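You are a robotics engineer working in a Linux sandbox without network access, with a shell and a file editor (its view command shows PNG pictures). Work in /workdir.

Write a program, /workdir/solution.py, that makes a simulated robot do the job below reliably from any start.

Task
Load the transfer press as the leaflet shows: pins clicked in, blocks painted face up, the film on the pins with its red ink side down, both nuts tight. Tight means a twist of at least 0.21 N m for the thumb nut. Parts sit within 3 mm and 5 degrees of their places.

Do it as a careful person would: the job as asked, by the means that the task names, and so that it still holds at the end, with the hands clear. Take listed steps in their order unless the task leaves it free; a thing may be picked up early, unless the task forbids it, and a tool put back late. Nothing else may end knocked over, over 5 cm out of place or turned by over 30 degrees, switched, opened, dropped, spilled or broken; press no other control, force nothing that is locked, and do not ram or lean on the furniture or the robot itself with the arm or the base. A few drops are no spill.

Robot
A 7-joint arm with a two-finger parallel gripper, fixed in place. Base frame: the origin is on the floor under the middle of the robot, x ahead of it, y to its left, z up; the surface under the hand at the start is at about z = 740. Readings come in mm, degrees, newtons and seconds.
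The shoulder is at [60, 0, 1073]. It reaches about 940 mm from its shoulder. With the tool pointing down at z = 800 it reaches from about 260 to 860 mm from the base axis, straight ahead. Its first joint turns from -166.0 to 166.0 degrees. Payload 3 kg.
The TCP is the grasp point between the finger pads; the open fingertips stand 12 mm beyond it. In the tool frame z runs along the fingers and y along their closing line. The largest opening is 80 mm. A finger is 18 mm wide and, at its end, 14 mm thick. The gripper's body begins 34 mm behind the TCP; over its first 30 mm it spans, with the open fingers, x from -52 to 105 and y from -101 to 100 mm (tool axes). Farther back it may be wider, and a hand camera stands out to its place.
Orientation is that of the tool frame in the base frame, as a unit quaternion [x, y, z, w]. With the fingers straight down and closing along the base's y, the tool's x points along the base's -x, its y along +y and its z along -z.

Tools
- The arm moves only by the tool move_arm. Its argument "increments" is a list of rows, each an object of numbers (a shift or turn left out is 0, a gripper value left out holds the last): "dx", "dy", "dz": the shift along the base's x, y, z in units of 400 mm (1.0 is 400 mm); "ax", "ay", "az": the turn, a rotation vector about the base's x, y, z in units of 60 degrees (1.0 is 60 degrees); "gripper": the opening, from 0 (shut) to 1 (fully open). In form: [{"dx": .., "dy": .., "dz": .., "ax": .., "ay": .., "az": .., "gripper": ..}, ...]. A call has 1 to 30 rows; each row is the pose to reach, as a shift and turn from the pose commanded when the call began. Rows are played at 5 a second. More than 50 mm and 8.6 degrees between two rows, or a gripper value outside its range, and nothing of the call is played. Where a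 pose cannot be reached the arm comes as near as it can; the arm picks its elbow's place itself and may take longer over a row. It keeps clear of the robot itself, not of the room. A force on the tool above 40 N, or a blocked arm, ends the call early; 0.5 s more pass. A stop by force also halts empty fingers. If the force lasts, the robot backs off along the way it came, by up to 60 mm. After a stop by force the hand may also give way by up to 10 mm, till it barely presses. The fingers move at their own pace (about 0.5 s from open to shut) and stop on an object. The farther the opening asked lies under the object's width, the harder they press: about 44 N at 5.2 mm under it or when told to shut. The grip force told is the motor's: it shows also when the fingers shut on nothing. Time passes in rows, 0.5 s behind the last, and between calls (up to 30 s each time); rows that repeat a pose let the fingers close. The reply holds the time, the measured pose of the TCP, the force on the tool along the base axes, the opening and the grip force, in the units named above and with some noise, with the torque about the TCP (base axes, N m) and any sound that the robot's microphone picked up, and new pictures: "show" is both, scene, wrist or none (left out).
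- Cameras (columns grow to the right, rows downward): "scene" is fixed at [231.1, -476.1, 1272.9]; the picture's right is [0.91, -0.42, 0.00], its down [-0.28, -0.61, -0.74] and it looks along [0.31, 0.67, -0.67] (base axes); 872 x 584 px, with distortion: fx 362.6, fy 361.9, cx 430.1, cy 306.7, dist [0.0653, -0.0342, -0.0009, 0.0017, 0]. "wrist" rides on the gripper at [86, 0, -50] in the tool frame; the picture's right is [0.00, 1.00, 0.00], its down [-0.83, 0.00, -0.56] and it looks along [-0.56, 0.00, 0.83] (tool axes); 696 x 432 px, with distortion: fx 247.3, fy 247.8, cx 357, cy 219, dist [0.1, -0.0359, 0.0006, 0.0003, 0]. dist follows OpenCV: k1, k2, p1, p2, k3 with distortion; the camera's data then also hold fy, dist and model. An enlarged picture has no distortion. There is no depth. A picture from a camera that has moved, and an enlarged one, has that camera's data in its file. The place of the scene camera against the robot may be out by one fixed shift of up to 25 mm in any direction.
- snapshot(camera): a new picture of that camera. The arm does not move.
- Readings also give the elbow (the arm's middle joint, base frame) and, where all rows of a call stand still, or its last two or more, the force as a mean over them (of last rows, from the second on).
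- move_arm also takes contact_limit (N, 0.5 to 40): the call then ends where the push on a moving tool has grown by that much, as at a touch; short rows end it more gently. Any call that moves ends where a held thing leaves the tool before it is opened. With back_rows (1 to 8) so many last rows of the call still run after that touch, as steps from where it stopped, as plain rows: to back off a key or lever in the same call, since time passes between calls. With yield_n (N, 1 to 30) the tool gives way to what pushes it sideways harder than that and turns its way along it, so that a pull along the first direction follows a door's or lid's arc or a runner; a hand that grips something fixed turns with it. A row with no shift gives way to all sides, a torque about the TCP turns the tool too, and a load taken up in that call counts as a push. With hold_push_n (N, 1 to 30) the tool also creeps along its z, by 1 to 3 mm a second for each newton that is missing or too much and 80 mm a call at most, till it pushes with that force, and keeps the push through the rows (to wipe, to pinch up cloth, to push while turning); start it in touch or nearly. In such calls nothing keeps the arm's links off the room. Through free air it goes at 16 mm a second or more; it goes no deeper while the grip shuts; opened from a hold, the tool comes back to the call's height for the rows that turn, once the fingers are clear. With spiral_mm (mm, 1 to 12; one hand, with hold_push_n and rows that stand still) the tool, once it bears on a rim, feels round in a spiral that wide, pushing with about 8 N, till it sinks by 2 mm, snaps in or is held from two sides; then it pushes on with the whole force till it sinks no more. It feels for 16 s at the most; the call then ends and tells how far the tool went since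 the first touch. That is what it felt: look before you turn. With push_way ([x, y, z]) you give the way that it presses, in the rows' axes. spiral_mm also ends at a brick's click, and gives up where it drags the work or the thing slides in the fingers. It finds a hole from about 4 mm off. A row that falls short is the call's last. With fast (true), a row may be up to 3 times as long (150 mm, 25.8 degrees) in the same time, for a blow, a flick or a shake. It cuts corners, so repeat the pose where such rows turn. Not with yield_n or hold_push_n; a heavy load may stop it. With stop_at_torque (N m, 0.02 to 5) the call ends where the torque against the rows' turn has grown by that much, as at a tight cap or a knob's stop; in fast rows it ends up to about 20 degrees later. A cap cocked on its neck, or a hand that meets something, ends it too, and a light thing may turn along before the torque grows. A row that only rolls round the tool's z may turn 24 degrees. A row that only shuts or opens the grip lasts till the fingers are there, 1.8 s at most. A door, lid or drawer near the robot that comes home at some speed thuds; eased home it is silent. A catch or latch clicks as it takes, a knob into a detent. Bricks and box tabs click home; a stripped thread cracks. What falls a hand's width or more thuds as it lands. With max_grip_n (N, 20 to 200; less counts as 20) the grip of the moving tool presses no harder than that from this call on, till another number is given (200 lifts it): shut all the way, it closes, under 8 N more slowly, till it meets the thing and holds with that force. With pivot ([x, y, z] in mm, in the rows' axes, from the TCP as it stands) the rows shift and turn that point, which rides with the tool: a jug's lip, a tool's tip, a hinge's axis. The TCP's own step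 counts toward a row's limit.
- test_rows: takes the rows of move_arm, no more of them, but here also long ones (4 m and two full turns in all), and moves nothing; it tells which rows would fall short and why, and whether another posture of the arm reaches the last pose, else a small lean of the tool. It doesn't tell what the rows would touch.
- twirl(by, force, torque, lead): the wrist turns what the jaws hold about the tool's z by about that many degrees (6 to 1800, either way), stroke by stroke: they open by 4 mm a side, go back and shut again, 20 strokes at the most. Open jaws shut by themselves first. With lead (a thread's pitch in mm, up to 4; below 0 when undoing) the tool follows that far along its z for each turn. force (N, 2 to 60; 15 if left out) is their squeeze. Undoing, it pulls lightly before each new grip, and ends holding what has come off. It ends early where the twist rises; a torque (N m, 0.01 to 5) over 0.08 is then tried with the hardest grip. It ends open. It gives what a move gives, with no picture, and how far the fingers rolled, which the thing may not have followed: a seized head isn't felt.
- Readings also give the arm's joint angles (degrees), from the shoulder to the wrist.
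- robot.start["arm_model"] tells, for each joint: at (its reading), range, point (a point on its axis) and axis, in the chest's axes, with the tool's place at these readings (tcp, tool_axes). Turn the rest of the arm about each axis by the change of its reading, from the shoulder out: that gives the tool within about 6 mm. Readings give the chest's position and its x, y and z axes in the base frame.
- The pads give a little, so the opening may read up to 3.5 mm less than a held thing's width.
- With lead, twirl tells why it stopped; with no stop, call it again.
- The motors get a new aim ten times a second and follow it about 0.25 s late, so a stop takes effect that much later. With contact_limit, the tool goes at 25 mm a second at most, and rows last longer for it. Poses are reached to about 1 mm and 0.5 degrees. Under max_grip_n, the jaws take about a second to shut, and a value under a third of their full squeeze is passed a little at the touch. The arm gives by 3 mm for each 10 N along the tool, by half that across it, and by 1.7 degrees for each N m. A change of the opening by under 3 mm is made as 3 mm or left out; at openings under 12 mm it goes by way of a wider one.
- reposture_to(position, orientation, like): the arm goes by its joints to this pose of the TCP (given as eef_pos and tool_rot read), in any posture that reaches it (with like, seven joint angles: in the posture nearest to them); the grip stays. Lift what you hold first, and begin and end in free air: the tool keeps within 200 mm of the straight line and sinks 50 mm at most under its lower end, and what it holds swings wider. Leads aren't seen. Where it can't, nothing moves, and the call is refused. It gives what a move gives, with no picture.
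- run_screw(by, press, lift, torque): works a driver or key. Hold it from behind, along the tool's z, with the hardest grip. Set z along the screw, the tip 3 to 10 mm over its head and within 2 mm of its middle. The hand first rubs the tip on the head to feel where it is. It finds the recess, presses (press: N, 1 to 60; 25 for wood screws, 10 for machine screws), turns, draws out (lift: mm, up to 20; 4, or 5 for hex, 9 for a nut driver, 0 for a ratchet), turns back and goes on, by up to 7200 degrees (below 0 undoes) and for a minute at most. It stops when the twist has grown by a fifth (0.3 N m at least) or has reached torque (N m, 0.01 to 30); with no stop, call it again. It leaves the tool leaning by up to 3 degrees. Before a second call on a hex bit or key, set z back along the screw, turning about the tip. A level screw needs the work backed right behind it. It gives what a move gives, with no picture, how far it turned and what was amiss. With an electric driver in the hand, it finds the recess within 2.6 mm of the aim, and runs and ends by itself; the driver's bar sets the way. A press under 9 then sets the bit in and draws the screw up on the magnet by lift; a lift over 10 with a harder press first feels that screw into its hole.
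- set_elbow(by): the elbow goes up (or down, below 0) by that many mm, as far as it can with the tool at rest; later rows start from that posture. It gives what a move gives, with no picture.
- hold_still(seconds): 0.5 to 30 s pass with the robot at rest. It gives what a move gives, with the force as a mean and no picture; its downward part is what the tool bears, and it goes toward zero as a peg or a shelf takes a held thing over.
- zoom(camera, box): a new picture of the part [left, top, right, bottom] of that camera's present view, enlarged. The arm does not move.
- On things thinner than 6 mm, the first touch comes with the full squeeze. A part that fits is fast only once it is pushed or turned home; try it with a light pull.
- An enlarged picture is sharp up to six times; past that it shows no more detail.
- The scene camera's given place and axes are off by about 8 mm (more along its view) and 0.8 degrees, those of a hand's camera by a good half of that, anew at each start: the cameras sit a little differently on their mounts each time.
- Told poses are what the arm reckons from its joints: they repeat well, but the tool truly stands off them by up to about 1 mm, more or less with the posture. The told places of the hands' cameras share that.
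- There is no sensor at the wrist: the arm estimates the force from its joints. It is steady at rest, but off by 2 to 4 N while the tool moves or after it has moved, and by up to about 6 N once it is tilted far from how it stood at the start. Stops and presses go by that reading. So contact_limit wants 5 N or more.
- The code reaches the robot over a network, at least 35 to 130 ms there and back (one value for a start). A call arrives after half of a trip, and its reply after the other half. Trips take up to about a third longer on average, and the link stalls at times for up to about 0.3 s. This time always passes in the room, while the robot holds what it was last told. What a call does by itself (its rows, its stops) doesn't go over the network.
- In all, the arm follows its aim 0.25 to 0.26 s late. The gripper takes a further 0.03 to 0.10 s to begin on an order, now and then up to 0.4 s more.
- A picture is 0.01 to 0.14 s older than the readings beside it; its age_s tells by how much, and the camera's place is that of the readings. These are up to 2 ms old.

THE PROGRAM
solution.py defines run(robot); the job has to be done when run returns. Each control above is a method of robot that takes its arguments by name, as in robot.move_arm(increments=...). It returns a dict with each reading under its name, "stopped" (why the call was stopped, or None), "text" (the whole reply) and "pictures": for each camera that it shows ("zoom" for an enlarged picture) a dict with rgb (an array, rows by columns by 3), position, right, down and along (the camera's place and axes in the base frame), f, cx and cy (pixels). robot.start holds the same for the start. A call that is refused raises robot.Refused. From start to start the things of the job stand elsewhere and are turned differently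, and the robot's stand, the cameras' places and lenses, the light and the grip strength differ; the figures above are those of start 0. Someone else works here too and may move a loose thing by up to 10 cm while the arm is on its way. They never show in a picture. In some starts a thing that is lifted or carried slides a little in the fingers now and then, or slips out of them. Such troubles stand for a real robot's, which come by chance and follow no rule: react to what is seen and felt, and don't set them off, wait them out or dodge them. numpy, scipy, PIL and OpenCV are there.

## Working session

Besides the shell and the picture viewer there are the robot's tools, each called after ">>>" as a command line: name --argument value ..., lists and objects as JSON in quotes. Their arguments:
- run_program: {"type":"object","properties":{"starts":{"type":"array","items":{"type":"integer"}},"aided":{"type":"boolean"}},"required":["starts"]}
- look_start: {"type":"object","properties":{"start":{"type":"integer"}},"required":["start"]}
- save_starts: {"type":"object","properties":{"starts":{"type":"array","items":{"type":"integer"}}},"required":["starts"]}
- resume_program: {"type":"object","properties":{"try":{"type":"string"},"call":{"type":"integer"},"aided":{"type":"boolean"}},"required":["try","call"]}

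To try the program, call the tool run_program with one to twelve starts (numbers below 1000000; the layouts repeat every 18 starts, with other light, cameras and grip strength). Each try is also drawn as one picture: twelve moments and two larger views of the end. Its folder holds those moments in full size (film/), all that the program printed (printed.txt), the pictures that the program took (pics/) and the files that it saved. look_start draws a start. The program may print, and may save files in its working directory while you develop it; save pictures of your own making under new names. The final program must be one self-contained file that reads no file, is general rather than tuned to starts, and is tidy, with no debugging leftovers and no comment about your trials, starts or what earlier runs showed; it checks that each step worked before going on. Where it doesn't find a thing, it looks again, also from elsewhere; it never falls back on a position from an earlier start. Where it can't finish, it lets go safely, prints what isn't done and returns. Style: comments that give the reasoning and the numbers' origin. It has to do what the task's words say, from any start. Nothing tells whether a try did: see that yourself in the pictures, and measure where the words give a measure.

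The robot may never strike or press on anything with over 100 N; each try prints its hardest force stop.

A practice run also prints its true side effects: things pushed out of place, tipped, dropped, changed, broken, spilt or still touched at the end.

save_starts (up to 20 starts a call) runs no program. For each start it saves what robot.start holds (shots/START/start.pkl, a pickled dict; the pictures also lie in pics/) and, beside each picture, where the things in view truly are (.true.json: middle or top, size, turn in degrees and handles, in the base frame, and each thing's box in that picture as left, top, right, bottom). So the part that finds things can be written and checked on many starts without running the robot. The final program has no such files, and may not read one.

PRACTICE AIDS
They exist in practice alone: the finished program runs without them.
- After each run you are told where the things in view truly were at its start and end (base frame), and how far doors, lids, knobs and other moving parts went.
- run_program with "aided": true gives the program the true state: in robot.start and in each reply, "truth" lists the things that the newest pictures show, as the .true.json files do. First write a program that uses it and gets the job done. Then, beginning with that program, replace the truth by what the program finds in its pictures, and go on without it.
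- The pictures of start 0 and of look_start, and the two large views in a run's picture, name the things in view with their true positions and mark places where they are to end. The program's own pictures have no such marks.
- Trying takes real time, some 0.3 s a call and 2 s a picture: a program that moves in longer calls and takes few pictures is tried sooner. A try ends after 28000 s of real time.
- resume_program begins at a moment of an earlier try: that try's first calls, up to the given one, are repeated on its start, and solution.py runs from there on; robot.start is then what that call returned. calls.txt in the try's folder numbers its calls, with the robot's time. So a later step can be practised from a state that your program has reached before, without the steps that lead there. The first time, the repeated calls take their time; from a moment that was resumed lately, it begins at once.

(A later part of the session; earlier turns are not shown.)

```bash
cd /workdir; cat src/20_vision.py src/30_models.py
```

```text
# ---------------------------------------------------------------------------------------------
# Seeing. Things are found by matching the edges of their models, which no light changes;
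# colour only says where to look and which thing it is.
# ---------------------------------------------------------------------------------------------

def sample(image, uv):
    flat = np.asarray(uv, np.float32).reshape(-1, uv.shape[-2] if uv.ndim > 2 else 1, 2)
    out = cv2.remap(image, flat, None, cv2.INTER_LINEAR, borderMode=cv2.BORDER_REPLICATE)
    return out.reshape(uv.shape[:-1] + image.shape[2:])


class View:
    """A picture with its camera. `correction` takes the told camera pose to the true one."""

    def __init__(self, picture, correction=np.eye(4), blockers=Solids()):
        axes = np.c_[picture["right"], picture["down"], picture["along"]]
        self.told = pose(Rotation.from_matrix(axes).as_matrix(), picture["position"])
        self.camera = self.told @ correction
        self.focal = np.array([picture["f"], picture.get("fy", picture["f"])])
        self.centre = np.array([picture["cx"], picture["cy"]]) - 0.5
        self.dist = np.asarray(picture.get("dist", np.zeros(5)), float)
        self.image = cv2.GaussianBlur(np.asarray(picture["rgb"], np.float32), (0, 0), 0.8)
        self.size = np.array(self.image.shape[1::-1])
        self.blockers = blockers
        self.tool = self.subject = None      # the hand's pose, and the patch that it was looking at
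        self.before = None                   # an earlier view from the same place

    @property
    def eye(self):
        return self.camera[:3, 3]

    def pixels(self, local):
        """Pixels of points in the camera's frame; far outside the picture if they are behind it."""
        x, y = np.moveaxis(local[..., :2] / np.maximum(local[..., 2:], 1e-3), -1, 0)
        k1, k2, p1, p2, _ = self.dist
        # The lens polynomial folds back beyond the picture's corners, so it is held there.
        r2 = np.minimum(x * x + y * y, 2.6)
        gain = 1 + k1 * r2 + k2 * r2 * r2
        bent = np.stack([x * gain + 2 * p1 * x * y + p2 * (r2 + 2 * x * x),
                         y * gain + 2 * p2 * x * y + p1 * (r2 + 2 * y * y)], -1)
        return np.clip(bent * self.focal + self.centre, -1e4, 1e4)

    def project(self, points):
        return self.pixels(apply(inv(self.camera), points))

    def inside(self, uv, margin=2):
        return ((uv >= margin) & (uv <= self.size - 1 - margin)).all(-1)

    def frame_round(self, points):
        """The box of pixels that takes in the points; enlarged pictures are sharp up to six times."""
        uv = np.clip(self.project(points), 0, self.size)
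        half = np.maximum((uv.max(0) - uv.min(0)) / 2, self.size / 12)
        middle = np.clip((uv.max(0) + uv.min(0)) / 2, half, self.size - half)
        return [int(v) for v in (*middle - half, *middle + half)]

    def sees(self, points):
        return self.inside(self.project(points)) & ~self.blockers.hide(points, self.eye)

    def colours(self, points):
        return sample(self.image, self.project(points)[:, None])[self.sees(points), 0]

    def scale(self, point):
        """Pixels per mm at a point."""
        return self.focal[0] / max(apply(inv(self.camera), point)[2], 1.0)

    def plan(self, frame, half, mm):
        """The picture laid onto the x-y plane of `frame`, +-half wide; where it is valid; its points."""
        xs, ys = (np.arange(-int(h / mm), int(h / mm) + 1) * mm for h in half)
        grid = apply(frame, np.stack([*np.meshgrid(xs, ys), np.zeros((len(ys), len(xs)))], -1))
        uv = self.project(grid)
        coarser = self.scale(frame[:3, 3]) * mm
        image = cv2.GaussianBlur(self.image, (0, 0), min(coarser, 8) / 2.5) if coarser > 1.5 else self.image
        return sample(image, uv), self.inside(uv), grid

    def at_height(self, points, z):
        """Where the lines of sight through the points are at height z."""
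        rays = points - self.eye
        return self.eye + rays * (z - self.eye[2]) / rays[..., 2:]

    def bare(self, grid, floor, known):
        """Where a plan shows nothing but that floor and what may lie on it, as far as is known."""
        coarse = self.at_height(grid[::3, ::3], floor + 1)
        points = coarse.reshape(-1, 3)
        bare = known.hide(points - 2 * Z, points) & ~(known + self.blockers).hide(points, self.eye)
        bare = cv2.resize(bare.reshape(coarse.shape[:2]).astype(np.float32), grid.shape[1::-1])
        return cv2.erode(bare, np.ones((3, 3), np.uint8)) > 0.99

    def edges(self, frame, half, mm, floor, known):
        """A plan's edge maps, where they are valid, and its points. With `known`, only the bare
        floor is valid; with an earlier view, only the edges that are new count."""
        image, valid, grid = self.plan(frame, half, mm)
        if known:
            valid &= self.bare(grid, floor, known)
        if not self.before:
            return edge_maps(image, valid), valid, grid
        earlier, covered, _ = self.before.plan(frame, half, mm)
        valid &= covered
        return [np.maximum(new - cv2.dilate(old, np.ones((3, 3), np.uint8)), 0)
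                for new, old in zip(edge_maps(image, valid), edge_maps(earlier, valid))], valid, grid


# A step in colour of a twentieth of the brightness per pixel counts as half an edge.
HALF_EDGE = 0.05
DIRECTIONS = 12


def edge_maps(image, valid):
    """For each direction, how clearly an edge with that normal passes by each pixel (0 to 1)."""
    dx, dy = (cv2.Sobel(image, cv2.CV_32F, *order, scale=1 / 8) for order in ((1, 0), (0, 1)))
    xx, xy, yy = (dx * dx).mean(2), (dx * dy).mean(2), (dy * dy).mean(2)
    level = cv2.GaussianBlur(image.mean(2), (0, 0), 2) + 25
    valid = cv2.erode(valid.astype(np.uint8), np.ones((3, 3), np.uint8))
    maps = []
    for a in np.arange(DIRECTIONS) * np.pi / DIRECTIONS:
        across = np.cos(a) ** 2 * xx + np.sin(2 * a) * xy + np.sin(a) ** 2 * yy
        along = np.maximum(xx + yy - across, 0)
        step = np.maximum(np.sqrt(np.maximum(across, 0)) - 1.5 * np.sqrt(along), 0) / level
        maps.append(cv2.GaussianBlur((valid * step / (step + HALF_EDGE)).astype(np.float32), (0, 0), 0.7))
    return maps


def match(view, shape, guesses, span, mm, known):
    """Slide each guess level by +-span steps of mm. For each guess and step, returns the sum of the
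    edges under its outline, and how many of the outline's samples are in sight."""
    outlines = []
    for guess in guesses:
        rows = shape.outline(guess, view.eye)
        rows = rows[::1 + len(rows) // 110]
        outlines.append(apply(guess, [rows[:, :3], rows[:, :3] + 0.2 * rows[:, 3:]]))
    middle = np.r_[guesses[0][:2, 3], np.median(np.concatenate([o[0, :, 2] for o in outlines]))]
    outlines = [(view.at_height(o, middle[2]) - middle)[..., :2] / mm for o in outlines]
    margin = int(min(max(np.abs(o).max(initial=0) for o in outlines), 400)) + 2
    maps, valid, _ = view.edges(shift(*middle), ((span + margin) * mm + 1e-6,) * 2, mm,
                                lowest(shape.solids.moved(guesses[0])), known)
    size = 2 * span + 1
    edges, sighted = np.zeros((2, len(guesses), size, size), np.float32)
    for i, (points, ahead) in enumerate(outlines):
        normals = np.arctan2(*(ahead - points).T[::-1]) + np.pi / 2
        bins = np.round(normals / np.pi * DIRECTIONS).astype(int) % DIRECTIONS
        for j, ((u, v), k) in enumerate(zip(np.round(points).astype(int).clip(-margin, margin) + margin, bins)):
            edges[i] += maps[k][v:v + size, u:u + size]
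            if j % 7 == 0:
                sighted[i] += valid[v:v + size, u:u + size]
        sighted[i] *= len(points) / max(1, np.ceil(len(points) / 7))
    return edges, sighted


def search(views, shape, guesses, reach, mm, keep=3, apart=0, known=None):
    """The (merit, pose) pairs that match edges best when the guesses slide level by +-reach.

    They are different guesses, or with `apart` places at least that far from one another."""
    span, gap = int(reach / mm), int(apart / mm)
    edges, sighted = sum(np.array(match(view, shape, guesses, span, mm, known)) for view in views)
    # A glimpse of a few samples proves little, hence the extra count below the line.
    merits = edges / (sighted + 25)
    found = []
    for _ in range(keep):
        i, v, u = np.unravel_index(merits.argmax(), merits.shape)
        found.append((merits[i, v, u], shift((u - span) * mm, (v - span) * mm) @ guesses[i]))
        merits[np.s_[:, max(0, v - gap):v + gap, max(0, u - gap):u + gap] if apart else i] = 0
    return found


def seek_edges(view, points, tangents, reach):
    """Look across each model edge, +-reach pixels, for the picture's edge.

    Returns the pixel found, the edge's normal there, and how clear the edge is (0 to 1)."""
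    uv = view.project(points)
    along = unit(view.project(points + 0.2 * tangents) - uv)
    normal = along[:, ::-1] * (1, -1)
    offsets = np.arange(-np.ceil(reach) - 2, np.ceil(reach) + 2.1, 0.5)
    strips = [sample(view.image, (uv + side * along)[:, None] + offsets[:, None] * normal[:, None])
              for side in (-2, 0, 2)]
    profile = sum(strips) / 3
    level = cv2.blur(profile.mean(2), (9, 1))[:, 2:-2] + 25
    step = np.sqrt(((profile[:, 4:] - profile[:, :-4]) ** 2).mean(2)) / 2
    sideways = np.sqrt(((strips[2] - strips[0])[:, 2:-2] ** 2).mean(2)) / 4
    offsets = offsets[2:-2]
    clear = np.maximum(step - sideways, 0) / level
    clear = clear / (clear + HALF_EDGE / 2)
    peak = (step[:, 1:-1] >= step[:, :-2]) & (step[:, 1:-1] > step[:, 2:])
    merit = clear[:, 1:-1] * peak * np.exp(-(offsets[1:-1] / reach) ** 2)
    rows, k = np.arange(len(uv)), merit.argmax(1) + 1
    before, top, after = step[rows, k - 1], step[rows, k], step[rows, k + 1]
    offset = offsets[k] + 0.25 * np.clip((after - before) / np.maximum(2 * top - before - after, 1e-6), -1, 1)
    return uv + offset[:, None] * normal, normal, clear[rows, k] * (merit.max(1) > 0)


def visible_edges(view, shape, at, blockers):
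    rows = shape.outline(at, view.eye, blockers + view.blockers)
    return rows[view.inside(view.project(apply(at, rows[:, :3])), 4)]


def adjust(views, shape, model, freedom, reach, blockers=Solids(), rounds=7):
    """Find the parameters that lay a shape's edges onto those in the pictures.

    model(x) gives the thing's pose and each view's camera pose. `freedom` is how far each
    parameter may be expected to stray from zero; `reach` is the first search width in mm.
    Returns the parameters and their standard errors."""
    freedom = np.asarray(freedom, float)
    free = np.flatnonzero(freedom)
    x, error = np.zeros(len(freedom)), freedom.copy()
    for k in range(rounds):
        at, cameras = model(x)
        matches = []
        for i, (view, camera) in enumerate(zip(views, cameras)):
            view.camera = camera
            rows = visible_edges(view, shape, at, blockers)
            if len(rows):
                width = np.clip(reach * view.scale(at[:3, 3]) * 0.6 ** k, 1.5, 40)
                found = seek_edges(view, apply(at, rows[:, :3]), rows[:, 3:] @ at[:3, :3].T, width)
                matches.append((i, rows[:, :3], *found, np.full(len(rows), width)))
        if not matches:
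            break

        def misses(values):
            at, cameras = model(values)
            return np.concatenate([((views[i].pixels(apply(inv(cameras[i]) @ at, points)) - uv) * normal).sum(1)
                                   for i, points, uv, normal, _, _ in matches])

        clear, width = (np.concatenate([m[j] for m in matches]) for j in (4, 5))
        miss = misses(x)
        slopes = np.stack([(misses(x + 0.01 * np.eye(len(x))[j]) - miss) / 0.01 for j in free], 1)
        move = np.zeros(len(free))
        for tighten in (0.7, 0.5, 0.35):
            # Neighbouring samples share their errors, so each is trusted to two pixels only.
            weight = clear ** 2 / (1 + ((miss + slopes @ move) / (tighten * width)) ** 2) ** 2 / 4
            normal_matrix = slopes.T @ (slopes * weight[:, None]) + np.diag(freedom[free] ** -2)
            move = -np.linalg.solve(normal_matrix, slopes.T @ (weight * miss) + x[free] / freedom[free] ** 2)
        x[free] += move
        error[free] = np.sqrt(np.diag(np.linalg.inv(normal_matrix)))
    for view, camera in zip(views, model(x)[1]):
        view.camera = camera
    return x, error


def support(views, shape, at, blockers=Solids()):
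    """The share of a thing's visible edges that the pictures bear out, within 1.5 pixels or 0.4 mm."""
    marks = []
    for view in views:
        rows = visible_edges(view, shape, at, blockers)
        if len(rows):
            points = apply(at, rows[:, :3])
            slack = max(1.5, 0.4 * view.scale(at[:3, 3]))
            uv, _, clear = seek_edges(view, points, rows[:, 3:] @ at[:3, :3].T, 1.3 * slack)
            miss = np.linalg.norm(uv - view.project(points), axis=1)
            marks.append(np.clip(2 * clear - 0.3, 0, 1) * np.exp(-(miss / slack) ** 4))
    marks = np.concatenate(marks) if marks else np.zeros(0)
    # A handful of samples proves nothing, hence the extra count below the line.
    return marks.sum() / (len(marks) + 5)


def fit(views, shape, guess, freedom, reach=2.0, blockers=Solids(), axes=None):
    """Refine a pose; returns it with its support. `freedom` is given in `axes` (default: level)."""
    frame = pose(np.eye(3) if axes is None else axes[:3, :3], guess[:3, 3])
    cameras = [view.camera for view in views]

    def model(x):
        return frame @ twist(x) @ inv(frame) @ guess, cameras

    at = model(adjust(views, shape, model, freedom, reach, blockers)[0])[0]
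    return at, support(views, shape, at, blockers)


def best_fit(views, shape, guesses, *settings, enough=0.85):
    """The best fit from several guesses; the likeliest come first, and a good fit ends the search."""
    best = (guesses[0], 0.0)
    for guess in guesses:
        if best[1] < enough:
            best = max(best, fit(views, shape, guess, *settings), key=lambda f: f[1])
    return best


# ---------------------------------------------------------------------------------------------
# The things of the job, as measured in enlarged pictures. The press frame has its origin on the
# bench under the middle of the press, x along it to the right, y towards the leaflet, z up.
# ---------------------------------------------------------------------------------------------

BENCH_Z = 740.0
BED = 40.0                                   # top of the press
POCKET_X = {"white block": -66.0, "yellow block": 0.0, "blue block": 66.0}     # the order in the leaflet's step 3
POCKET_Y = -11.0
PIN_HOLES = [(-50.0, 44.0), (50.0, 44.0)]
STUDS = [(-119.0, -11.0), (119.0, -11.0)]
STUD_TOP = 98.5


def make_press():
    solids = [box((-135, 135), (-59, 59), (0, BED))]
    edges = [rectangle((-135, 135), (-59, 59), BED, 5)]
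    for x in POCKET_X.values():
        outer_x, outer_y = (x - 26.2, x + 26.2), (POCKET_Y - 38.7, POCKET_Y + 38.7)
        # The rim's outer top edge, and the foot of the chamfer inside it.
        edges += [rectangle(outer_x, outer_y, 46.2, 4),
                  rectangle((x - 23.3, x + 23.3), (POCKET_Y - 35.9, POCKET_Y + 35.9), 44.3, 4)]
        for s in (-1, 1):
            solids += [box((x + s * 24.5, x + s * 26.2), outer_y, (BED, 46.2)),
                       box(outer_x, (POCKET_Y + s * 37, POCKET_Y + s * 38.7), (BED, 46.2))]
    edges += [ring(4.3, BED, 20, *hole) for hole in PIN_HOLES]
    edges += [ring(2.95, STUD_TOP, 16, *stud) for stud in STUDS]
    solids += [rod(3.95, (BED, STUD_TOP - 1.5), *stud) for stud in STUDS]
    return Shape(solids, edges, [rod(3.9, (46, STUD_TOP - 3), *stud) for stud in STUDS], 2.5)


PRESS = make_press()

# The leaflet leans back at 58 degrees right behind the press; the wall is behind that.
ROOM = Solids([(shift(0, 72, 4) @ turn(X, 58) @ shift(0, 155, -20), (212, 157, 20), False),
               box((-210, 210), (72, 266), (0, 5)),
               box((-400, 1500), (-215, 254), (-40, 0)),
               box((-1500, 1500), (265, 400), (-700, 1500))])

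# A pin's z runs from the thick peg to the thin one; its origin is the middle of the body.
PIN = Shape([rod(7, (-9, 9)), rod(4, (-18.7, -9)), rod(3, (9, 17.7)), rod(2.75, (-20, -9)), rod(1.8, (9, 19))],
            [ring(7, -9, 32), ring(7, 9, 32), ring(2.75, -20, 14), ring(1.8, 19, 10)],
            [rod(7, (-9, 9)), rod(4, (-18, -9)), rod(3, (9, 17))], 0.8)
# The others have their origin in the middle of their height. The nut's boss is towards -z.
COLLAR = Shape([rod(12, (-5, 5))], [ring(r, z, n) for z in (-4.8, 4.8) for r, n in ((11.9, 48), (4.5, 24))],
               [rod(12, (-4, 4))])
NUT = Shape([rod(15.6, (-3.2, 8)), rod(9, (-8, -3.2))],
            [ring(15.6, 8, 56), ring(15.6, -3.2, 56), ring(9, -8, 28), ring(4.25, 8, 24), ring(4.25, -8, 24)],
            [rod(16, (-2, 6))])
BLOCK = Shape([box((-22.4, 22.4), (-34.9, 34.9), (-9, 9))], [cage((-22.4, 22.4), (-34.9, 34.9), (-8.5, 9), 2.5)])
PLATEN = Shape([box((-134, 134), (-41, 41), (-21, -3.5)), box((-34.5, 34.5), (-10, 10), (-3.5, 21))],
               [rectangle((-134, 134), (-40.8, 40.8), -3.5, 5), cage((-34.5, 34.5), (-10, 10), (-3.5, 19), 3),
                ring(4.7, -3.5, 24, -119), ring(4.7, -3.5, 24, 119)])
BOARD = Shape([box((-80, 80), (-60, 60), (-8, 8))], [rectangle((-80, 80), (-60, 60), 8, 4)])
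HOLDER = Shape([box((-106, 106), (-35, 35), (-16, -6)), box((-106, 106), (-7, 7), (-6, 16))],
               [rectangle((-106, 106), (-35, 35), -6, 4), rectangle((-106, 106), (-7, 7), 16, 4)])
# The film lies in its x-y plane with the holes towards +y and the red side towards -z.
FILM_HOLE_Y = 60.0
FILM = Shape([box((-100, 100), (-73, 73), (-1, 1))],
             [edges for z in (-1, 1) for edges in (
                 rectangle((-100.2, 100.2), (-73, 73), z, 6), rectangle((-98, 98), (-70.6, -35), z, 3),
                 rectangle((-92, 92), (-32.7, 43), z, 6))])


# ---------------------------------------------------------------------------------------------
# The hand, in the tool frame (outlined from the fixed camera), and its camera.
# ---------------------------------------------------------------------------------------------

MOUNT = pose(np.array([[0, -0.8267, -0.5626], [1, 0, 0], [0, -0.5626, 0.8267]]), (86.2, 0, -50.7))
MOUNT[:3, :3] = Rotation.from_matrix(MOUNT[:3, :3]).as_matrix()
DOWN = pose(np.diag([-1.0, 1, -1]))          # fingers down, the camera on the side of -x
TIP = 12.8                                   # how far the fingertips stand beyond the TCP
PALM = Solids([box((-22, 22), (-103, 103), (-60, -34)), box((-30, 30), (-104, 104), (-132, -60)),
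               box((-52, -30), (-18, 18), (-87, -47)),
               (MOUNT @ shift(0, 0, -13), (15, 13, 13), False), box((30, 85), (-6, 6), (-103, -68)),
               rod(46, (-215, -112)), box((-42, 42), (-92, 0), (-160, -118))])


def fingers(opening):
    """Each finger is a pad 14 mm thick and a shank that stands out to 26 mm."""
    inner = opening / 2
    return Solids(part for s in (-1, 1) for part in (
        box((-9, 9), (s * inner, s * (inner + 14)), (-10, TIP)),
        box((-10, 10), (s * (inner + 4), s * (inner + 20)), (-20, -10)),
        box((-11, 11), (s * (inner + 8), s * (inner + 27)), (-37, -20))))


def jaws(opening):
    """The room that the pads sweep as they shut."""
    return Solids([box((-9, 9), (-opening / 2, opening / 2), (-10, TIP))])
```

```bash
cd /workdir; cat src/65_finder.py src/70_grips.py
```

```text
# ---------------------------------------------------------------------------------------------
# Looking the bench over, and finding again what has been moved or has slipped from the hand.
# ---------------------------------------------------------------------------------------------

PARTS = {"first pin": PIN, "second pin": PIN, "white block": BLOCK, "yellow block": BLOCK, "blue block": BLOCK,
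         "film": FILM, "platen": PLATEN, "first collar": COLLAR, "second collar": COLLAR,
         "first nut": NUT, "second nut": NUT}
THINGS = {**PARTS, "board": BOARD, "holder": HOLDER}
# Patches that cover the bench round the press: middle, half sizes, and a heading of the camera
# that keeps the hand off the wall and the leaflet.
ZONES = [(-265, -115, 145, 110, 0), (-305, 135, 100, 130, 90), (-10, -135, 150, 90, 0),
         (230, -120, 150, 105, 0), (305, 90, 110, 170, 60)]
BENCH_MIDDLE, BENCH_HALF = (0, 20), (400, 235)
SURE, LIKELY = 0.78, 0.55                    # support of a thing seen beyond doubt, and of one seen well enough
STRIKING = 0.012                             # the least density of edges that a part in plain sight has


class Lost(Trouble):
    """A part is not where it was seen, or no longer in the hand."""


def credible(sighting):
    """A shiny pin mirrors the bench, so that much of its outline fades."""
    return sighting.support > (0.45 if sighting.shape is PIN else LIKELY)


def corners(shape, at, margin):
    points = apply(at, shape.edges[:, :3])
    return np.vstack([points + margin * way for way in (X, -X, Y, -Y, Z, -Z)])


def floors_in(known, frame, half):
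    grid = itertools.product(range(-half[0], half[0], 20), range(-half[1], half[1], 20), [0])
    return sorted({floor for point in apply(frame, list(grid)) for floor in floors_near(known, point, 0)})


class Finder(Cell):
    def __init__(self, robot):
        super().__init__(robot)
        self.placed = set()
        self.paints = {}                     # the tint of each block
        self.stations = {}                   # views that can be taken again, to see what is new
        self.hints = {}                      # likely poses of each lost thing; the first is where it was lost

    def overview(self, *offsets):
        views = []
        for (x, y, *half, yaw), offset in itertools.product(ZONES, offsets):
            with contextlib.suppress(Trouble):
                views.append(self.look(self.bench @ shift(x, y, 8), half, 310, self.facing + yaw + offset))
                self.stations[x, y, offset] = views[-1]
        return views

    def survey(self):
        """Find everything on the bench; what two views of each zone leave out is sought from more sides."""
        views, tried = [], []
        for offsets in ((0, 60), (-60,), (150,)):
            views += self.overview(*offsets)
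            self.find_furniture(views)
            if "unseen" not in self.things:
                self.find_blocks(views)
                self.find_small(views, tried)
            if all(name in self.things for name in PARTS):
                return
        if "unseen" in self.things:
            raise Trouble("the film is nowhere in sight")

    def note_press(self):
        """Keep views of the press and of the gap behind it, where things may come to fall."""
        self.stations["press"] = self.review()
        with contextlib.suppress(Trouble):
            self.stations["gap"] = self.look(self.press @ shift(0, 85, 10), (170, 30), 250, self.facing + 180, 0,
                                             self.obstacles())

    def review(self):
        """Look at the press from above, and follow it if it has shifted. Returns the picture."""
        view = self.look(self.press @ shift(0, -15, BED + 18), (150, 95), 250, self.facing)
        settings = (2, 2, 0.3, 0, 0, 0.7), 2.5, self.covers()
        seen, score = fit([view], PRESS, self.press, *settings)
        if score < 0.72:
            guesses = [self.press @ shift(x, y) @ turn(Z, a) for x in (-4, 0, 4) for y in (-4, 0, 4) for a in (-1.5, 0, 1.5)]
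            seen, score = best_fit([view], PRESS, guesses, *settings)
        if score < 0.5:
            wide = self.arm.snapshot()
            guesses = [at for _, at in search([wide], PRESS, [self.press @ turn(Z, a) for a in range(-30, 31, 2)], 110, 1.5)]
            seen, score = best_fit([wide, view], PRESS, guesses, *settings[:2])
        dbg("review", score, untwist(inv(self.press) @ seen)[[0, 1, 2, 5]])
        # One picture is good to about half a mm.
        if score > 0.5 and np.linalg.norm(patch(seen, 135, 59) - patch(self.press, 135, 59), axis=1).max() > 0.7:
            self.follow_press(levelled(seen))
        return view

    def follow_press(self, press):
        moved, self.press = press @ inv(self.press), press
        self.things.update({name: (shape, moved @ at) for name, (shape, at) in self.things.items() if name in self.placed})

    def sight_large(self, views, shape, count=1):
        known = self.obstacles(without=["unseen"])
        tiles = [apply(self.bench, (x, y, 0)) for x in (-300, -100, 100, 300) for y in (-120, 20, 160)]
        found = []
        for sighting in find_large(views, shape, tiles, 100, known, count + 2):
            if sighting.support > LIKELY and fits_in(shape, sighting.at, known):
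                found.append(sighting.at)
                known += shape.solids.moved(sighting.at)
        return found

    def find_furniture(self, views):
        for name in ("platen", "board", "holder"):
            for at in [] if name in self.things else self.sight_large(views, THINGS[name])[:1]:
                self.things[name] = (THINGS[name], at)
        if "holder" in self.things and "film" not in self.things:
            self.find_film()

    def find_film(self):
        """Whether the film stands in the holder's slot, holes down. From above, the holder's ends are unclear."""
        holder = self.things["holder"][1]
        if holder[:3, 1] @ self.bench[:3, 1] < 0:
            holder = holder @ turn(Z, 180)
        upright = shift(z=67) @ turn(X, -90)
        known = self.obstacles(without=["unseen", "holder", "film"])
        for slant, yaw in ((45, 0), (35, 30), (35, -30)):
            self.travel(self.lookout(apply(holder, (0, 0, 60)), 270, heading(holder[:3, 1]) + yaw, slant), 80)
            view = self.arm.zoom(np.vstack([patch(holder @ upright, 135, 85), patch(holder, 135, 40)]))
            guesses = [holder @ shift(x) @ upright for x in range(-32, 33, 8)]
            film, score = best_fit([view], FILM, guesses, (5, 5, 0.5, 3, 3, 2), 5, known + HOLDER.solids.moved(holder))
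            dbg("film", score, rel(self, film)); keep(view, [(FILM, film)])
            if score > LIKELY:
                guesses = [holder @ shift((inv(holder) @ film)[0, 3] + x) for x in (-6, 0, 6)]
                holder, score = best_fit([view], HOLDER, guesses, (3, 2, 0, 0, 0, 1), 3, known + FILM.solids.moved(film))
                dbg("holder", score, rel(self, holder))
                self.things.update(film=(FILM, self.face_up("film", [view], film)), holder=(HOLDER, holder))
                self.things.pop("unseen", None)
                return True
        return False

    def face_up(self, name, views, at):
        """The film's and a block's edges are the same both ways up; the colour in sight tells which it is."""
        view = max(views, key=lambda view: abs(unit(apply(inv(at), view.eye))[2]))
        way = np.sign(apply(inv(at), view.eye)[2])
        if name == "film":
            # The tab is green on top and red on the ink side.
            top = tint([view], patch(at @ shift(y=-53), 90, 15))[0] > 0
        else:
            face = tint([view], patch(at, 14, 24, 9 * way))
            dbg("face", face, self.paints[name])
            top = True
        return at if top == (way > 0) else at @ turn(Y, 180)

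    def find_blocks(self, views):
        """At first the three blocks are told apart by their order in blueness, later by the tints noted."""
        missing = [name for name, shape in PARTS.items() if shape is BLOCK and name not in self.things]
        found = self.sight_large(views, BLOCK, len(missing))[:3] if missing else []
        tints = [tint(best_views(views, top, Solids(), 2) or views, top) for top in (patch(at, 14, 24, 9) for at in found)]
        dbg("tints", tints)
        if not self.paints and len(found) == 3:
            self.paints = dict(zip(("yellow block", "white block", "blue block"), sorted(tints, key=lambda t: t[1])))
        for at, paint in zip(found, tints) if self.paints else ():
            name = min(self.paints, key=lambda name: np.linalg.norm(self.paints[name] - paint))
            if name not in self.placed:
                self.things[name] = (BLOCK, at)

    def find_small(self, views, tried):
        """Find the pins, collars and nuts that are missing. `tried` gathers the places that have had a closer look."""
        def missing():
            return {PARTS[name] for name in PARTS if name not in self.things} & set(SMALL)

        def fresh(place):
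            return all(np.linalg.norm(place - other) > 12 for other in tried)

        frame = self.bench @ shift(*BENCH_MIDDLE)
        # First what is plain to see; with that masked out, what needs a closer look; then on top of other things.
        for closer, highest in ((False, 16), (True, 16), (True, 85)):
            known, shapes, hints = self.obstacles(), missing() - (set() if closer else {PIN}), []
            floors = [floor for floor in floors_in(known, frame, BENCH_HALF) if floor <= BENCH_Z + highest]
            floors = floors if highest > 16 else {floors[0], floors[-1]}
            for density, place in lumps(views, frame, BENCH_HALF, floors, known)[:8] if shapes else ():
                seeing = best_views(views, patch(shift(*place), 15), known, 1)
                if density > STRIKING and fresh(place) and seeing:
                    hints.append((identify(seeing, place, 15, shapes, known), place))
            for seen, place in sorted(hints, key=lambda hint: -hint[0].support):
                dbg("lump", apply(inv(self.bench), place), seen.support, seen.shape and sname(seen.shape))
                if seen.support < SURE:
                    if not (closer and missing() and fresh(place)):
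                        continue
                    tried.append(place)
                    seen = self.inspect(seen.at[:3, 3] if seen.support > 0.45 else place, 15, missing(), self.obstacles())[0]
                if seen.shape in missing() and credible(seen) and not clashes(*seen[1:], self.obstacles()):
                    self.things[next(name for name in PARTS if PARTS[name] is seen.shape and name not in self.things)] = seen[1:]
                    tried.append(seen.at[:3, 3])

    def inspect(self, place, reach, shapes, known):
        """Look at a place from close by, and from more sides while it is not clear what lies there
        in one of its usual ways. Returns the Sighting and the views."""
        size = max(np.ptp(shape.edges[:, :3]) for shape in shapes) / 2 + reach + 8
        views, seen = [], Sighting(0, None, None)
        for yaw, slant in ((0, 0), (100, 25), (-100, 25)):
            try:
                views.append(self.look(shift(*place), (size, size), 100 + 1.2 * size, self.facing + yaw, slant,
                                       near(known, place, 200)))
            except Trouble:
                continue
            seen = identify(views, place, reach, shapes, known)
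            dbg("inspect", len(views), seen.support, seen.shape and (sname(seen.shape), rel(self, seen.at)))
            keep(views[-1], [seen[1:]] if seen.shape else [])
            # A pin's shadow has the pin's outline; only a second view shows which of them is raised.
            if seen.support > SURE or len(views) > 1 and not 0.35 < seen.support < 0.65:
                break
        return seen, views

    def make_out(self, name, guess, reach):
        """Whether a thing is at or near a guessed pose, however it lies. If so, its pose is noted."""
        shape, known = THINGS[name], self.obstacles(without=[name, "film" if name == "holder" else name])
        seen, views = self.inspect(guess[:3, 3], reach, {shape}, known)
        if name in PARTS and seen.support < 0.7 and len(views) > 1:
            fallen = identify_fallen(views, guess, reach, shape, known)
            dbg("fallen", fallen.support, fallen.shape and rel(self, fallen.at)); keep(views[-1], [fallen[1:]] if fallen.shape else [])
            # With all its freedom, such a fit always gains a little.
            seen = fallen if fallen.support > max(seen.support + 0.1, LIKELY) else seen
        if credible(seen):
            self.things[name] = (shape, self.face_up(name, views, seen.at) if shape in (FILM, BLOCK) else seen.at)
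        return credible(seen)

    def novelties(self, key, shape):
        """Take a station's view again. Returns the places of what is new in it, as (density, place)."""
        before, known = self.stations[key], self.obstacles()
        frame, half = before.subject
        self.travel(before.tool, 80)
        view = self.arm.zoom(patch(frame, *half))
        view.before = before
        if key in ("press", "gap"):
            found = [(density, landing(view, place, known))
                     for density, place in lumps([view], frame, half, [frame[2, 3] - 8], None, shape.radius)]
        else:
            floors = [floor for floor in floors_in(known, frame, half) if floor < BENCH_Z + BED]
            found = lumps([view], frame, half, floors, known, shape.radius)
        dbg("novel", str(key), *[(round(float(d), 3), apply(inv(self.bench), p).round().tolist()) for d, p in found[:3]])
        return found[:3]

    def leads(self, name):
        """Guesses at a lost thing's pose, the likeliest first: its hints, then what is new on the bench."""
        lost_at, *hints = self.hints.get(name, [self.bench])
        yield from hints
        faint = []
        for key in sorted(self.stations, key=lambda key: distance(self.stations[key].subject[0], lost_at)):
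            with contextlib.suppress(Trouble):
                found = self.novelties(key, THINGS[name])
                yield from (shift(*place) for density, place in found if density > STRIKING)
                faint += found
        yield from (shift(*place) for _, place in sorted(faint, key=lambda f: -f[0])[:8])

    def locate(self, name):
        """Search for a thing that is missing; in the end, look the whole bench over afresh."""
        reach, tried = max(15, THINGS[name].radius / 2), []
        if name == "film":
            self.examine("holder")
            if self.find_film():
                return
        for guess in self.leads(name):
            if all(distance(guess, other) > 0.8 * reach for other in tried):
                tried.append(guess)
                if self.make_out(name, guess, reach):
                    return
        self.survey()
        if name not in self.things:
            raise Trouble(f"the {name} is nowhere in sight")

    def examine(self, name):
        """A thing's pose from a fresh, close look."""
        if name in self.things:
            at = self.things[name][1]
            if not (self.find_film() if name == "film" and abs(tilt(at) - 90) < 10 else self.make_out(name, at, 12)):
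                del self.things[name]
                self.hints[name] = [at]
        if name not in self.things:
            self.locate(name)
        return self.things[name][1]

    def confirm(self, name):
        """A part's pose as seen from the hand that hovers over it."""
        shape, at = self.things[name]
        view, known = self.arm.zoom(corners(shape, at, 6)), self.obstacles(without=[name])
        guesses = [shift(x, y) @ at for x, y in ((0, 0), (1.5, 0), (-1.5, 0), (0, 1.5), (0, -1.5))]
        seen, score = best_fit([view], shape, guesses, (1.5, 1.5, 0.3, 0, 0, 2), 1.5, known)
        dbg("confirm", name, score, untwist(seen @ inv(at))[5], (seen - at)[:3, 3]); keep(view, [(shape, seen)])
        if score < 0.35:
            raise Lost(f"the {name} is no longer where it was")
        return at if shape is FILM else seen


# ---------------------------------------------------------------------------------------------
# Ways to take hold of each part. Each has a cost, which says how far it is from the plain way.
# ---------------------------------------------------------------------------------------------

# `hold` is the part's pose in the tool frame once the fingers have shut on its `width`. A `rough`
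# grip shifts or turns the part as it shuts, so it only serves to get it out of a tight place.
Grip = collections.namedtuple("Grip", "cost tool hold opening width rough")

# Beyond -30 degrees the camera, and beyond 45 the hand's back, would meet the bench.
LEANS = (0, 10, -10, 17, -17, 24, -24, 30, -30, 38, 45)
# A pin has to turn by 90 degrees. Taken at these leans it goes in at -20 to -28, where the palm
# clears the studs; for that the pin has to lie on something, or the palm meets the bench.
PIN_LEANS = (70, 66, 62)


def level_grips(at, point, width, yaws, slides, tips, leans=LEANS, cost=0.0, aside=0.0, rough=False):
    """Grips at a point with the closing line level and the fingertips no lower than `tips`."""
    for yaw, lean in itertools.product(yaws, leans):
        hand, (ahead, across, _) = hand_down(yaw, lean)[:3, :3], turn(Z, yaw)[:3, :3].T
        height = max(point[2], tips + TIP * np.cos(np.radians(lean)) + 9 * abs(np.sin(np.radians(lean))))
        for slide in slides:
            tool = pose(hand, np.r_[point[:2], height] + slide * ahead)
            for price, spare in ((0, 11), (4, 6.5)):
                yield Grip(cost + abs(lean) / 3 + abs(slide - slides[0]) + price, shift(*aside * across) @ tool,
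                           inv(tool) @ at, min(80, width + spare + 2 * abs(aside)), width, rough)


def squared(at):
    """A round part's pose with its y level, so that only its heading and tilt are left."""
    return shift(*at[:3, 3]) @ turn(Z, heading(at[:3, 2])) @ turn(Y, tilt(at))


def round_grips(shape, at, rises):
    """Grips across a round part; only one whose axis is plumb can be taken from any side."""
    centre, width = at[:3, 3], 2 * shape.solids.halves[0, 0]
    tips, plumb = lowest(shape.solids.moved(at)) + 1.5, not 10 < tilt(at) < 170
    for yaw in range(0, 360, 10) if plumb else heading(at[:3, 2]) + np.array([0, 180]):
        turned = shift(*centre) @ turn(Z, yaw) @ turn(Y, 180 * round(tilt(at) / 180)) if plumb else squared(at)
        for rise in rises:
            yield from level_grips(turned, centre + rise * Z, width, [yaw], (0, 4, -4), tips + rise, cost=rise)


def pin_grips(at):
    # To go in, it is held towards its thin end, so that the fingertips stay above the press.
    if abs(tilt(at) - 90) > 10:
        yield from round_grips(PIN, at, (0, 7, 11))
    else:
        yield from round_grips(PIN, at, [0])
        yield from level_grips(squared(at), at[:3, 3], 14, [heading(at[:3, 2])], [11], at[2, 3] - 5.5, PIN_LEANS)


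def slanted_grips(at, solid, axes):
    """Grips on a box of a part that does not lie flat, closing along one of the given axes of its own."""
    middle, half = at @ solid[0], solid[1]
    for axis, way in itertools.product(axes, (1, -1)):
        line, width = way * middle[:3, axis], 2 * half[axis]
        slope = np.degrees(np.arcsin(np.clip(line[2], -1, 1)))
        for lean, back, slide in itertools.product(LEANS, range(0, 29, 4), (0, 6, -6)) if abs(slope) < 50 else ():
            tool = shift(*middle[:3, 3]) @ hand_down(heading(line) - 90, lean, slope) @ shift(slide, 0, -back)
            # At least the pads' last 6 mm lie on it.
            if (np.abs(apply(inv(middle) @ tool, (0, 0, TIP - 6))) < half).all():
                yield Grip((abs(lean) + abs(slope)) / 3 + back / 2 + abs(slide), tool, inv(tool) @ at,
                           min(80, width + 10), width, False)


def film_grips(at):
    """Grips on the faces of the film's red tab, coming in askew: the wrist cannot bend far
    enough to offer it to the press from straight ahead."""
    for side, slant in itertools.product((1, -1), range(-75, 76, 15)):
        hand = shift(80 * np.sin(np.radians(slant)), -63) @ turn(Z, slant) @ pose(np.c_[side * X, -side * Z, Y])
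        yield Grip(abs(abs(slant) - 30) / 5, at @ hand, inv(hand), 22, 2, False)


def grips_for(shape, at):
    """The grips that leave a part as it lies until the fingers have shut."""
    along = heading(at[:3, 0])
    if shape is FILM:
        return list(film_grips(at))
    if shape in (PLATEN, BLOCK) and tilt(at) > 5:
        return list(slanted_grips(at, list(shape.solids)[-1], (1,) if shape is PLATEN else (0, 1)))
    if shape is PLATEN:
        # Along its 69 mm handle; off the middle only where the reach is short.
        return list(level_grips(at, apply(at, (0, 0, 11)), 20, (along, along + 180), (0, 8, -8, 16, -16, 24, -24), at[2, 3]))
    if shape is BLOCK:
        # The fingertips stay at least 8 mm up its side, to end above the pocket's rim.
        return [grip for width, yaw in ((69.8, along), (44.8, along + 90)) for rise in (0, 3) for grip in level_grips(
            at, at[:3, 3], width, (yaw, yaw + 180), (0, 5, -5, 10, -10), at[2, 3] - 1 + rise, LEANS[:7], 2 * rise)]
    return list(pin_grips(at) if shape is PIN else round_grips(shape, at, (0, 5) if 10 < tilt(at) < 170 else [0]))


def rough_grips(shape, at):
    """Grips on a small part from any side: the pads turn it square or hold it by friction. Where
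    the palm has no room over it, the hand stands aside and one finger sweeps it to the other."""
    solids, centre = shape.solids.moved(at), at[:3, 3]
    for skew in range(0, 360, 9):
        yaw = heading(at[:3, 2]) + skew
        across = turn(Z, yaw)[:3, 1]
        width = 2 * max(np.abs((solids.poses[:, :3, 3] - centre) @ across)
                        + solids.extent(np.tile(across, (len(solids.round), 1, 1)))[:, 0])
        off_square = min(abs((skew + 90) % 180 - 90), abs(skew % 180 - 90) + 10)
        for aside in (0, 8, -8, 16, -16, 24, -24):
            if width + 2 * abs(aside) < 74:
                yield from level_grips(squared(at), centre, width, [yaw], (0, 4, -4), lowest(solids) + 1.5,
                                       cost=8 + off_square / 2 + abs(aside) / 2, aside=aside, rough=True)


def ways_to_lay(shape, at):
    """(price, turn, falls flat) for each way to tip a part that lies at `at` as it is laid down again."""
    # Let go within 35 degrees of flat, a part falls flat. Long ones move as they do so.
    price = 0 if shape in (COLLAR, NUT) else 10
    tips = [(abs(tip) / 2 + price * bool(tip), tip + flip, True) for tip in (0, 12, -12, 24, -24, 35, -35)
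            for flip in ((0, 180) if shape is COLLAR else [0])]
    # One that lies upside down is first stood on its side, which it falls onto from 105 degrees.
    if shape in (COLLAR, NUT):
        tips.append((25, min(tilt(at), 105 if shape is NUT else 180), False))
    elif shape is BLOCK and tilt(at) > 120:
        tips += [(tip / 3, way * tip, False) for tip in (90, 105) for way in (1, -1)]
    return [(price, turn(axis, tip), flat) for price, tip, flat in tips for axis in ((X, Y) if shape is BLOCK else [Y])]
```

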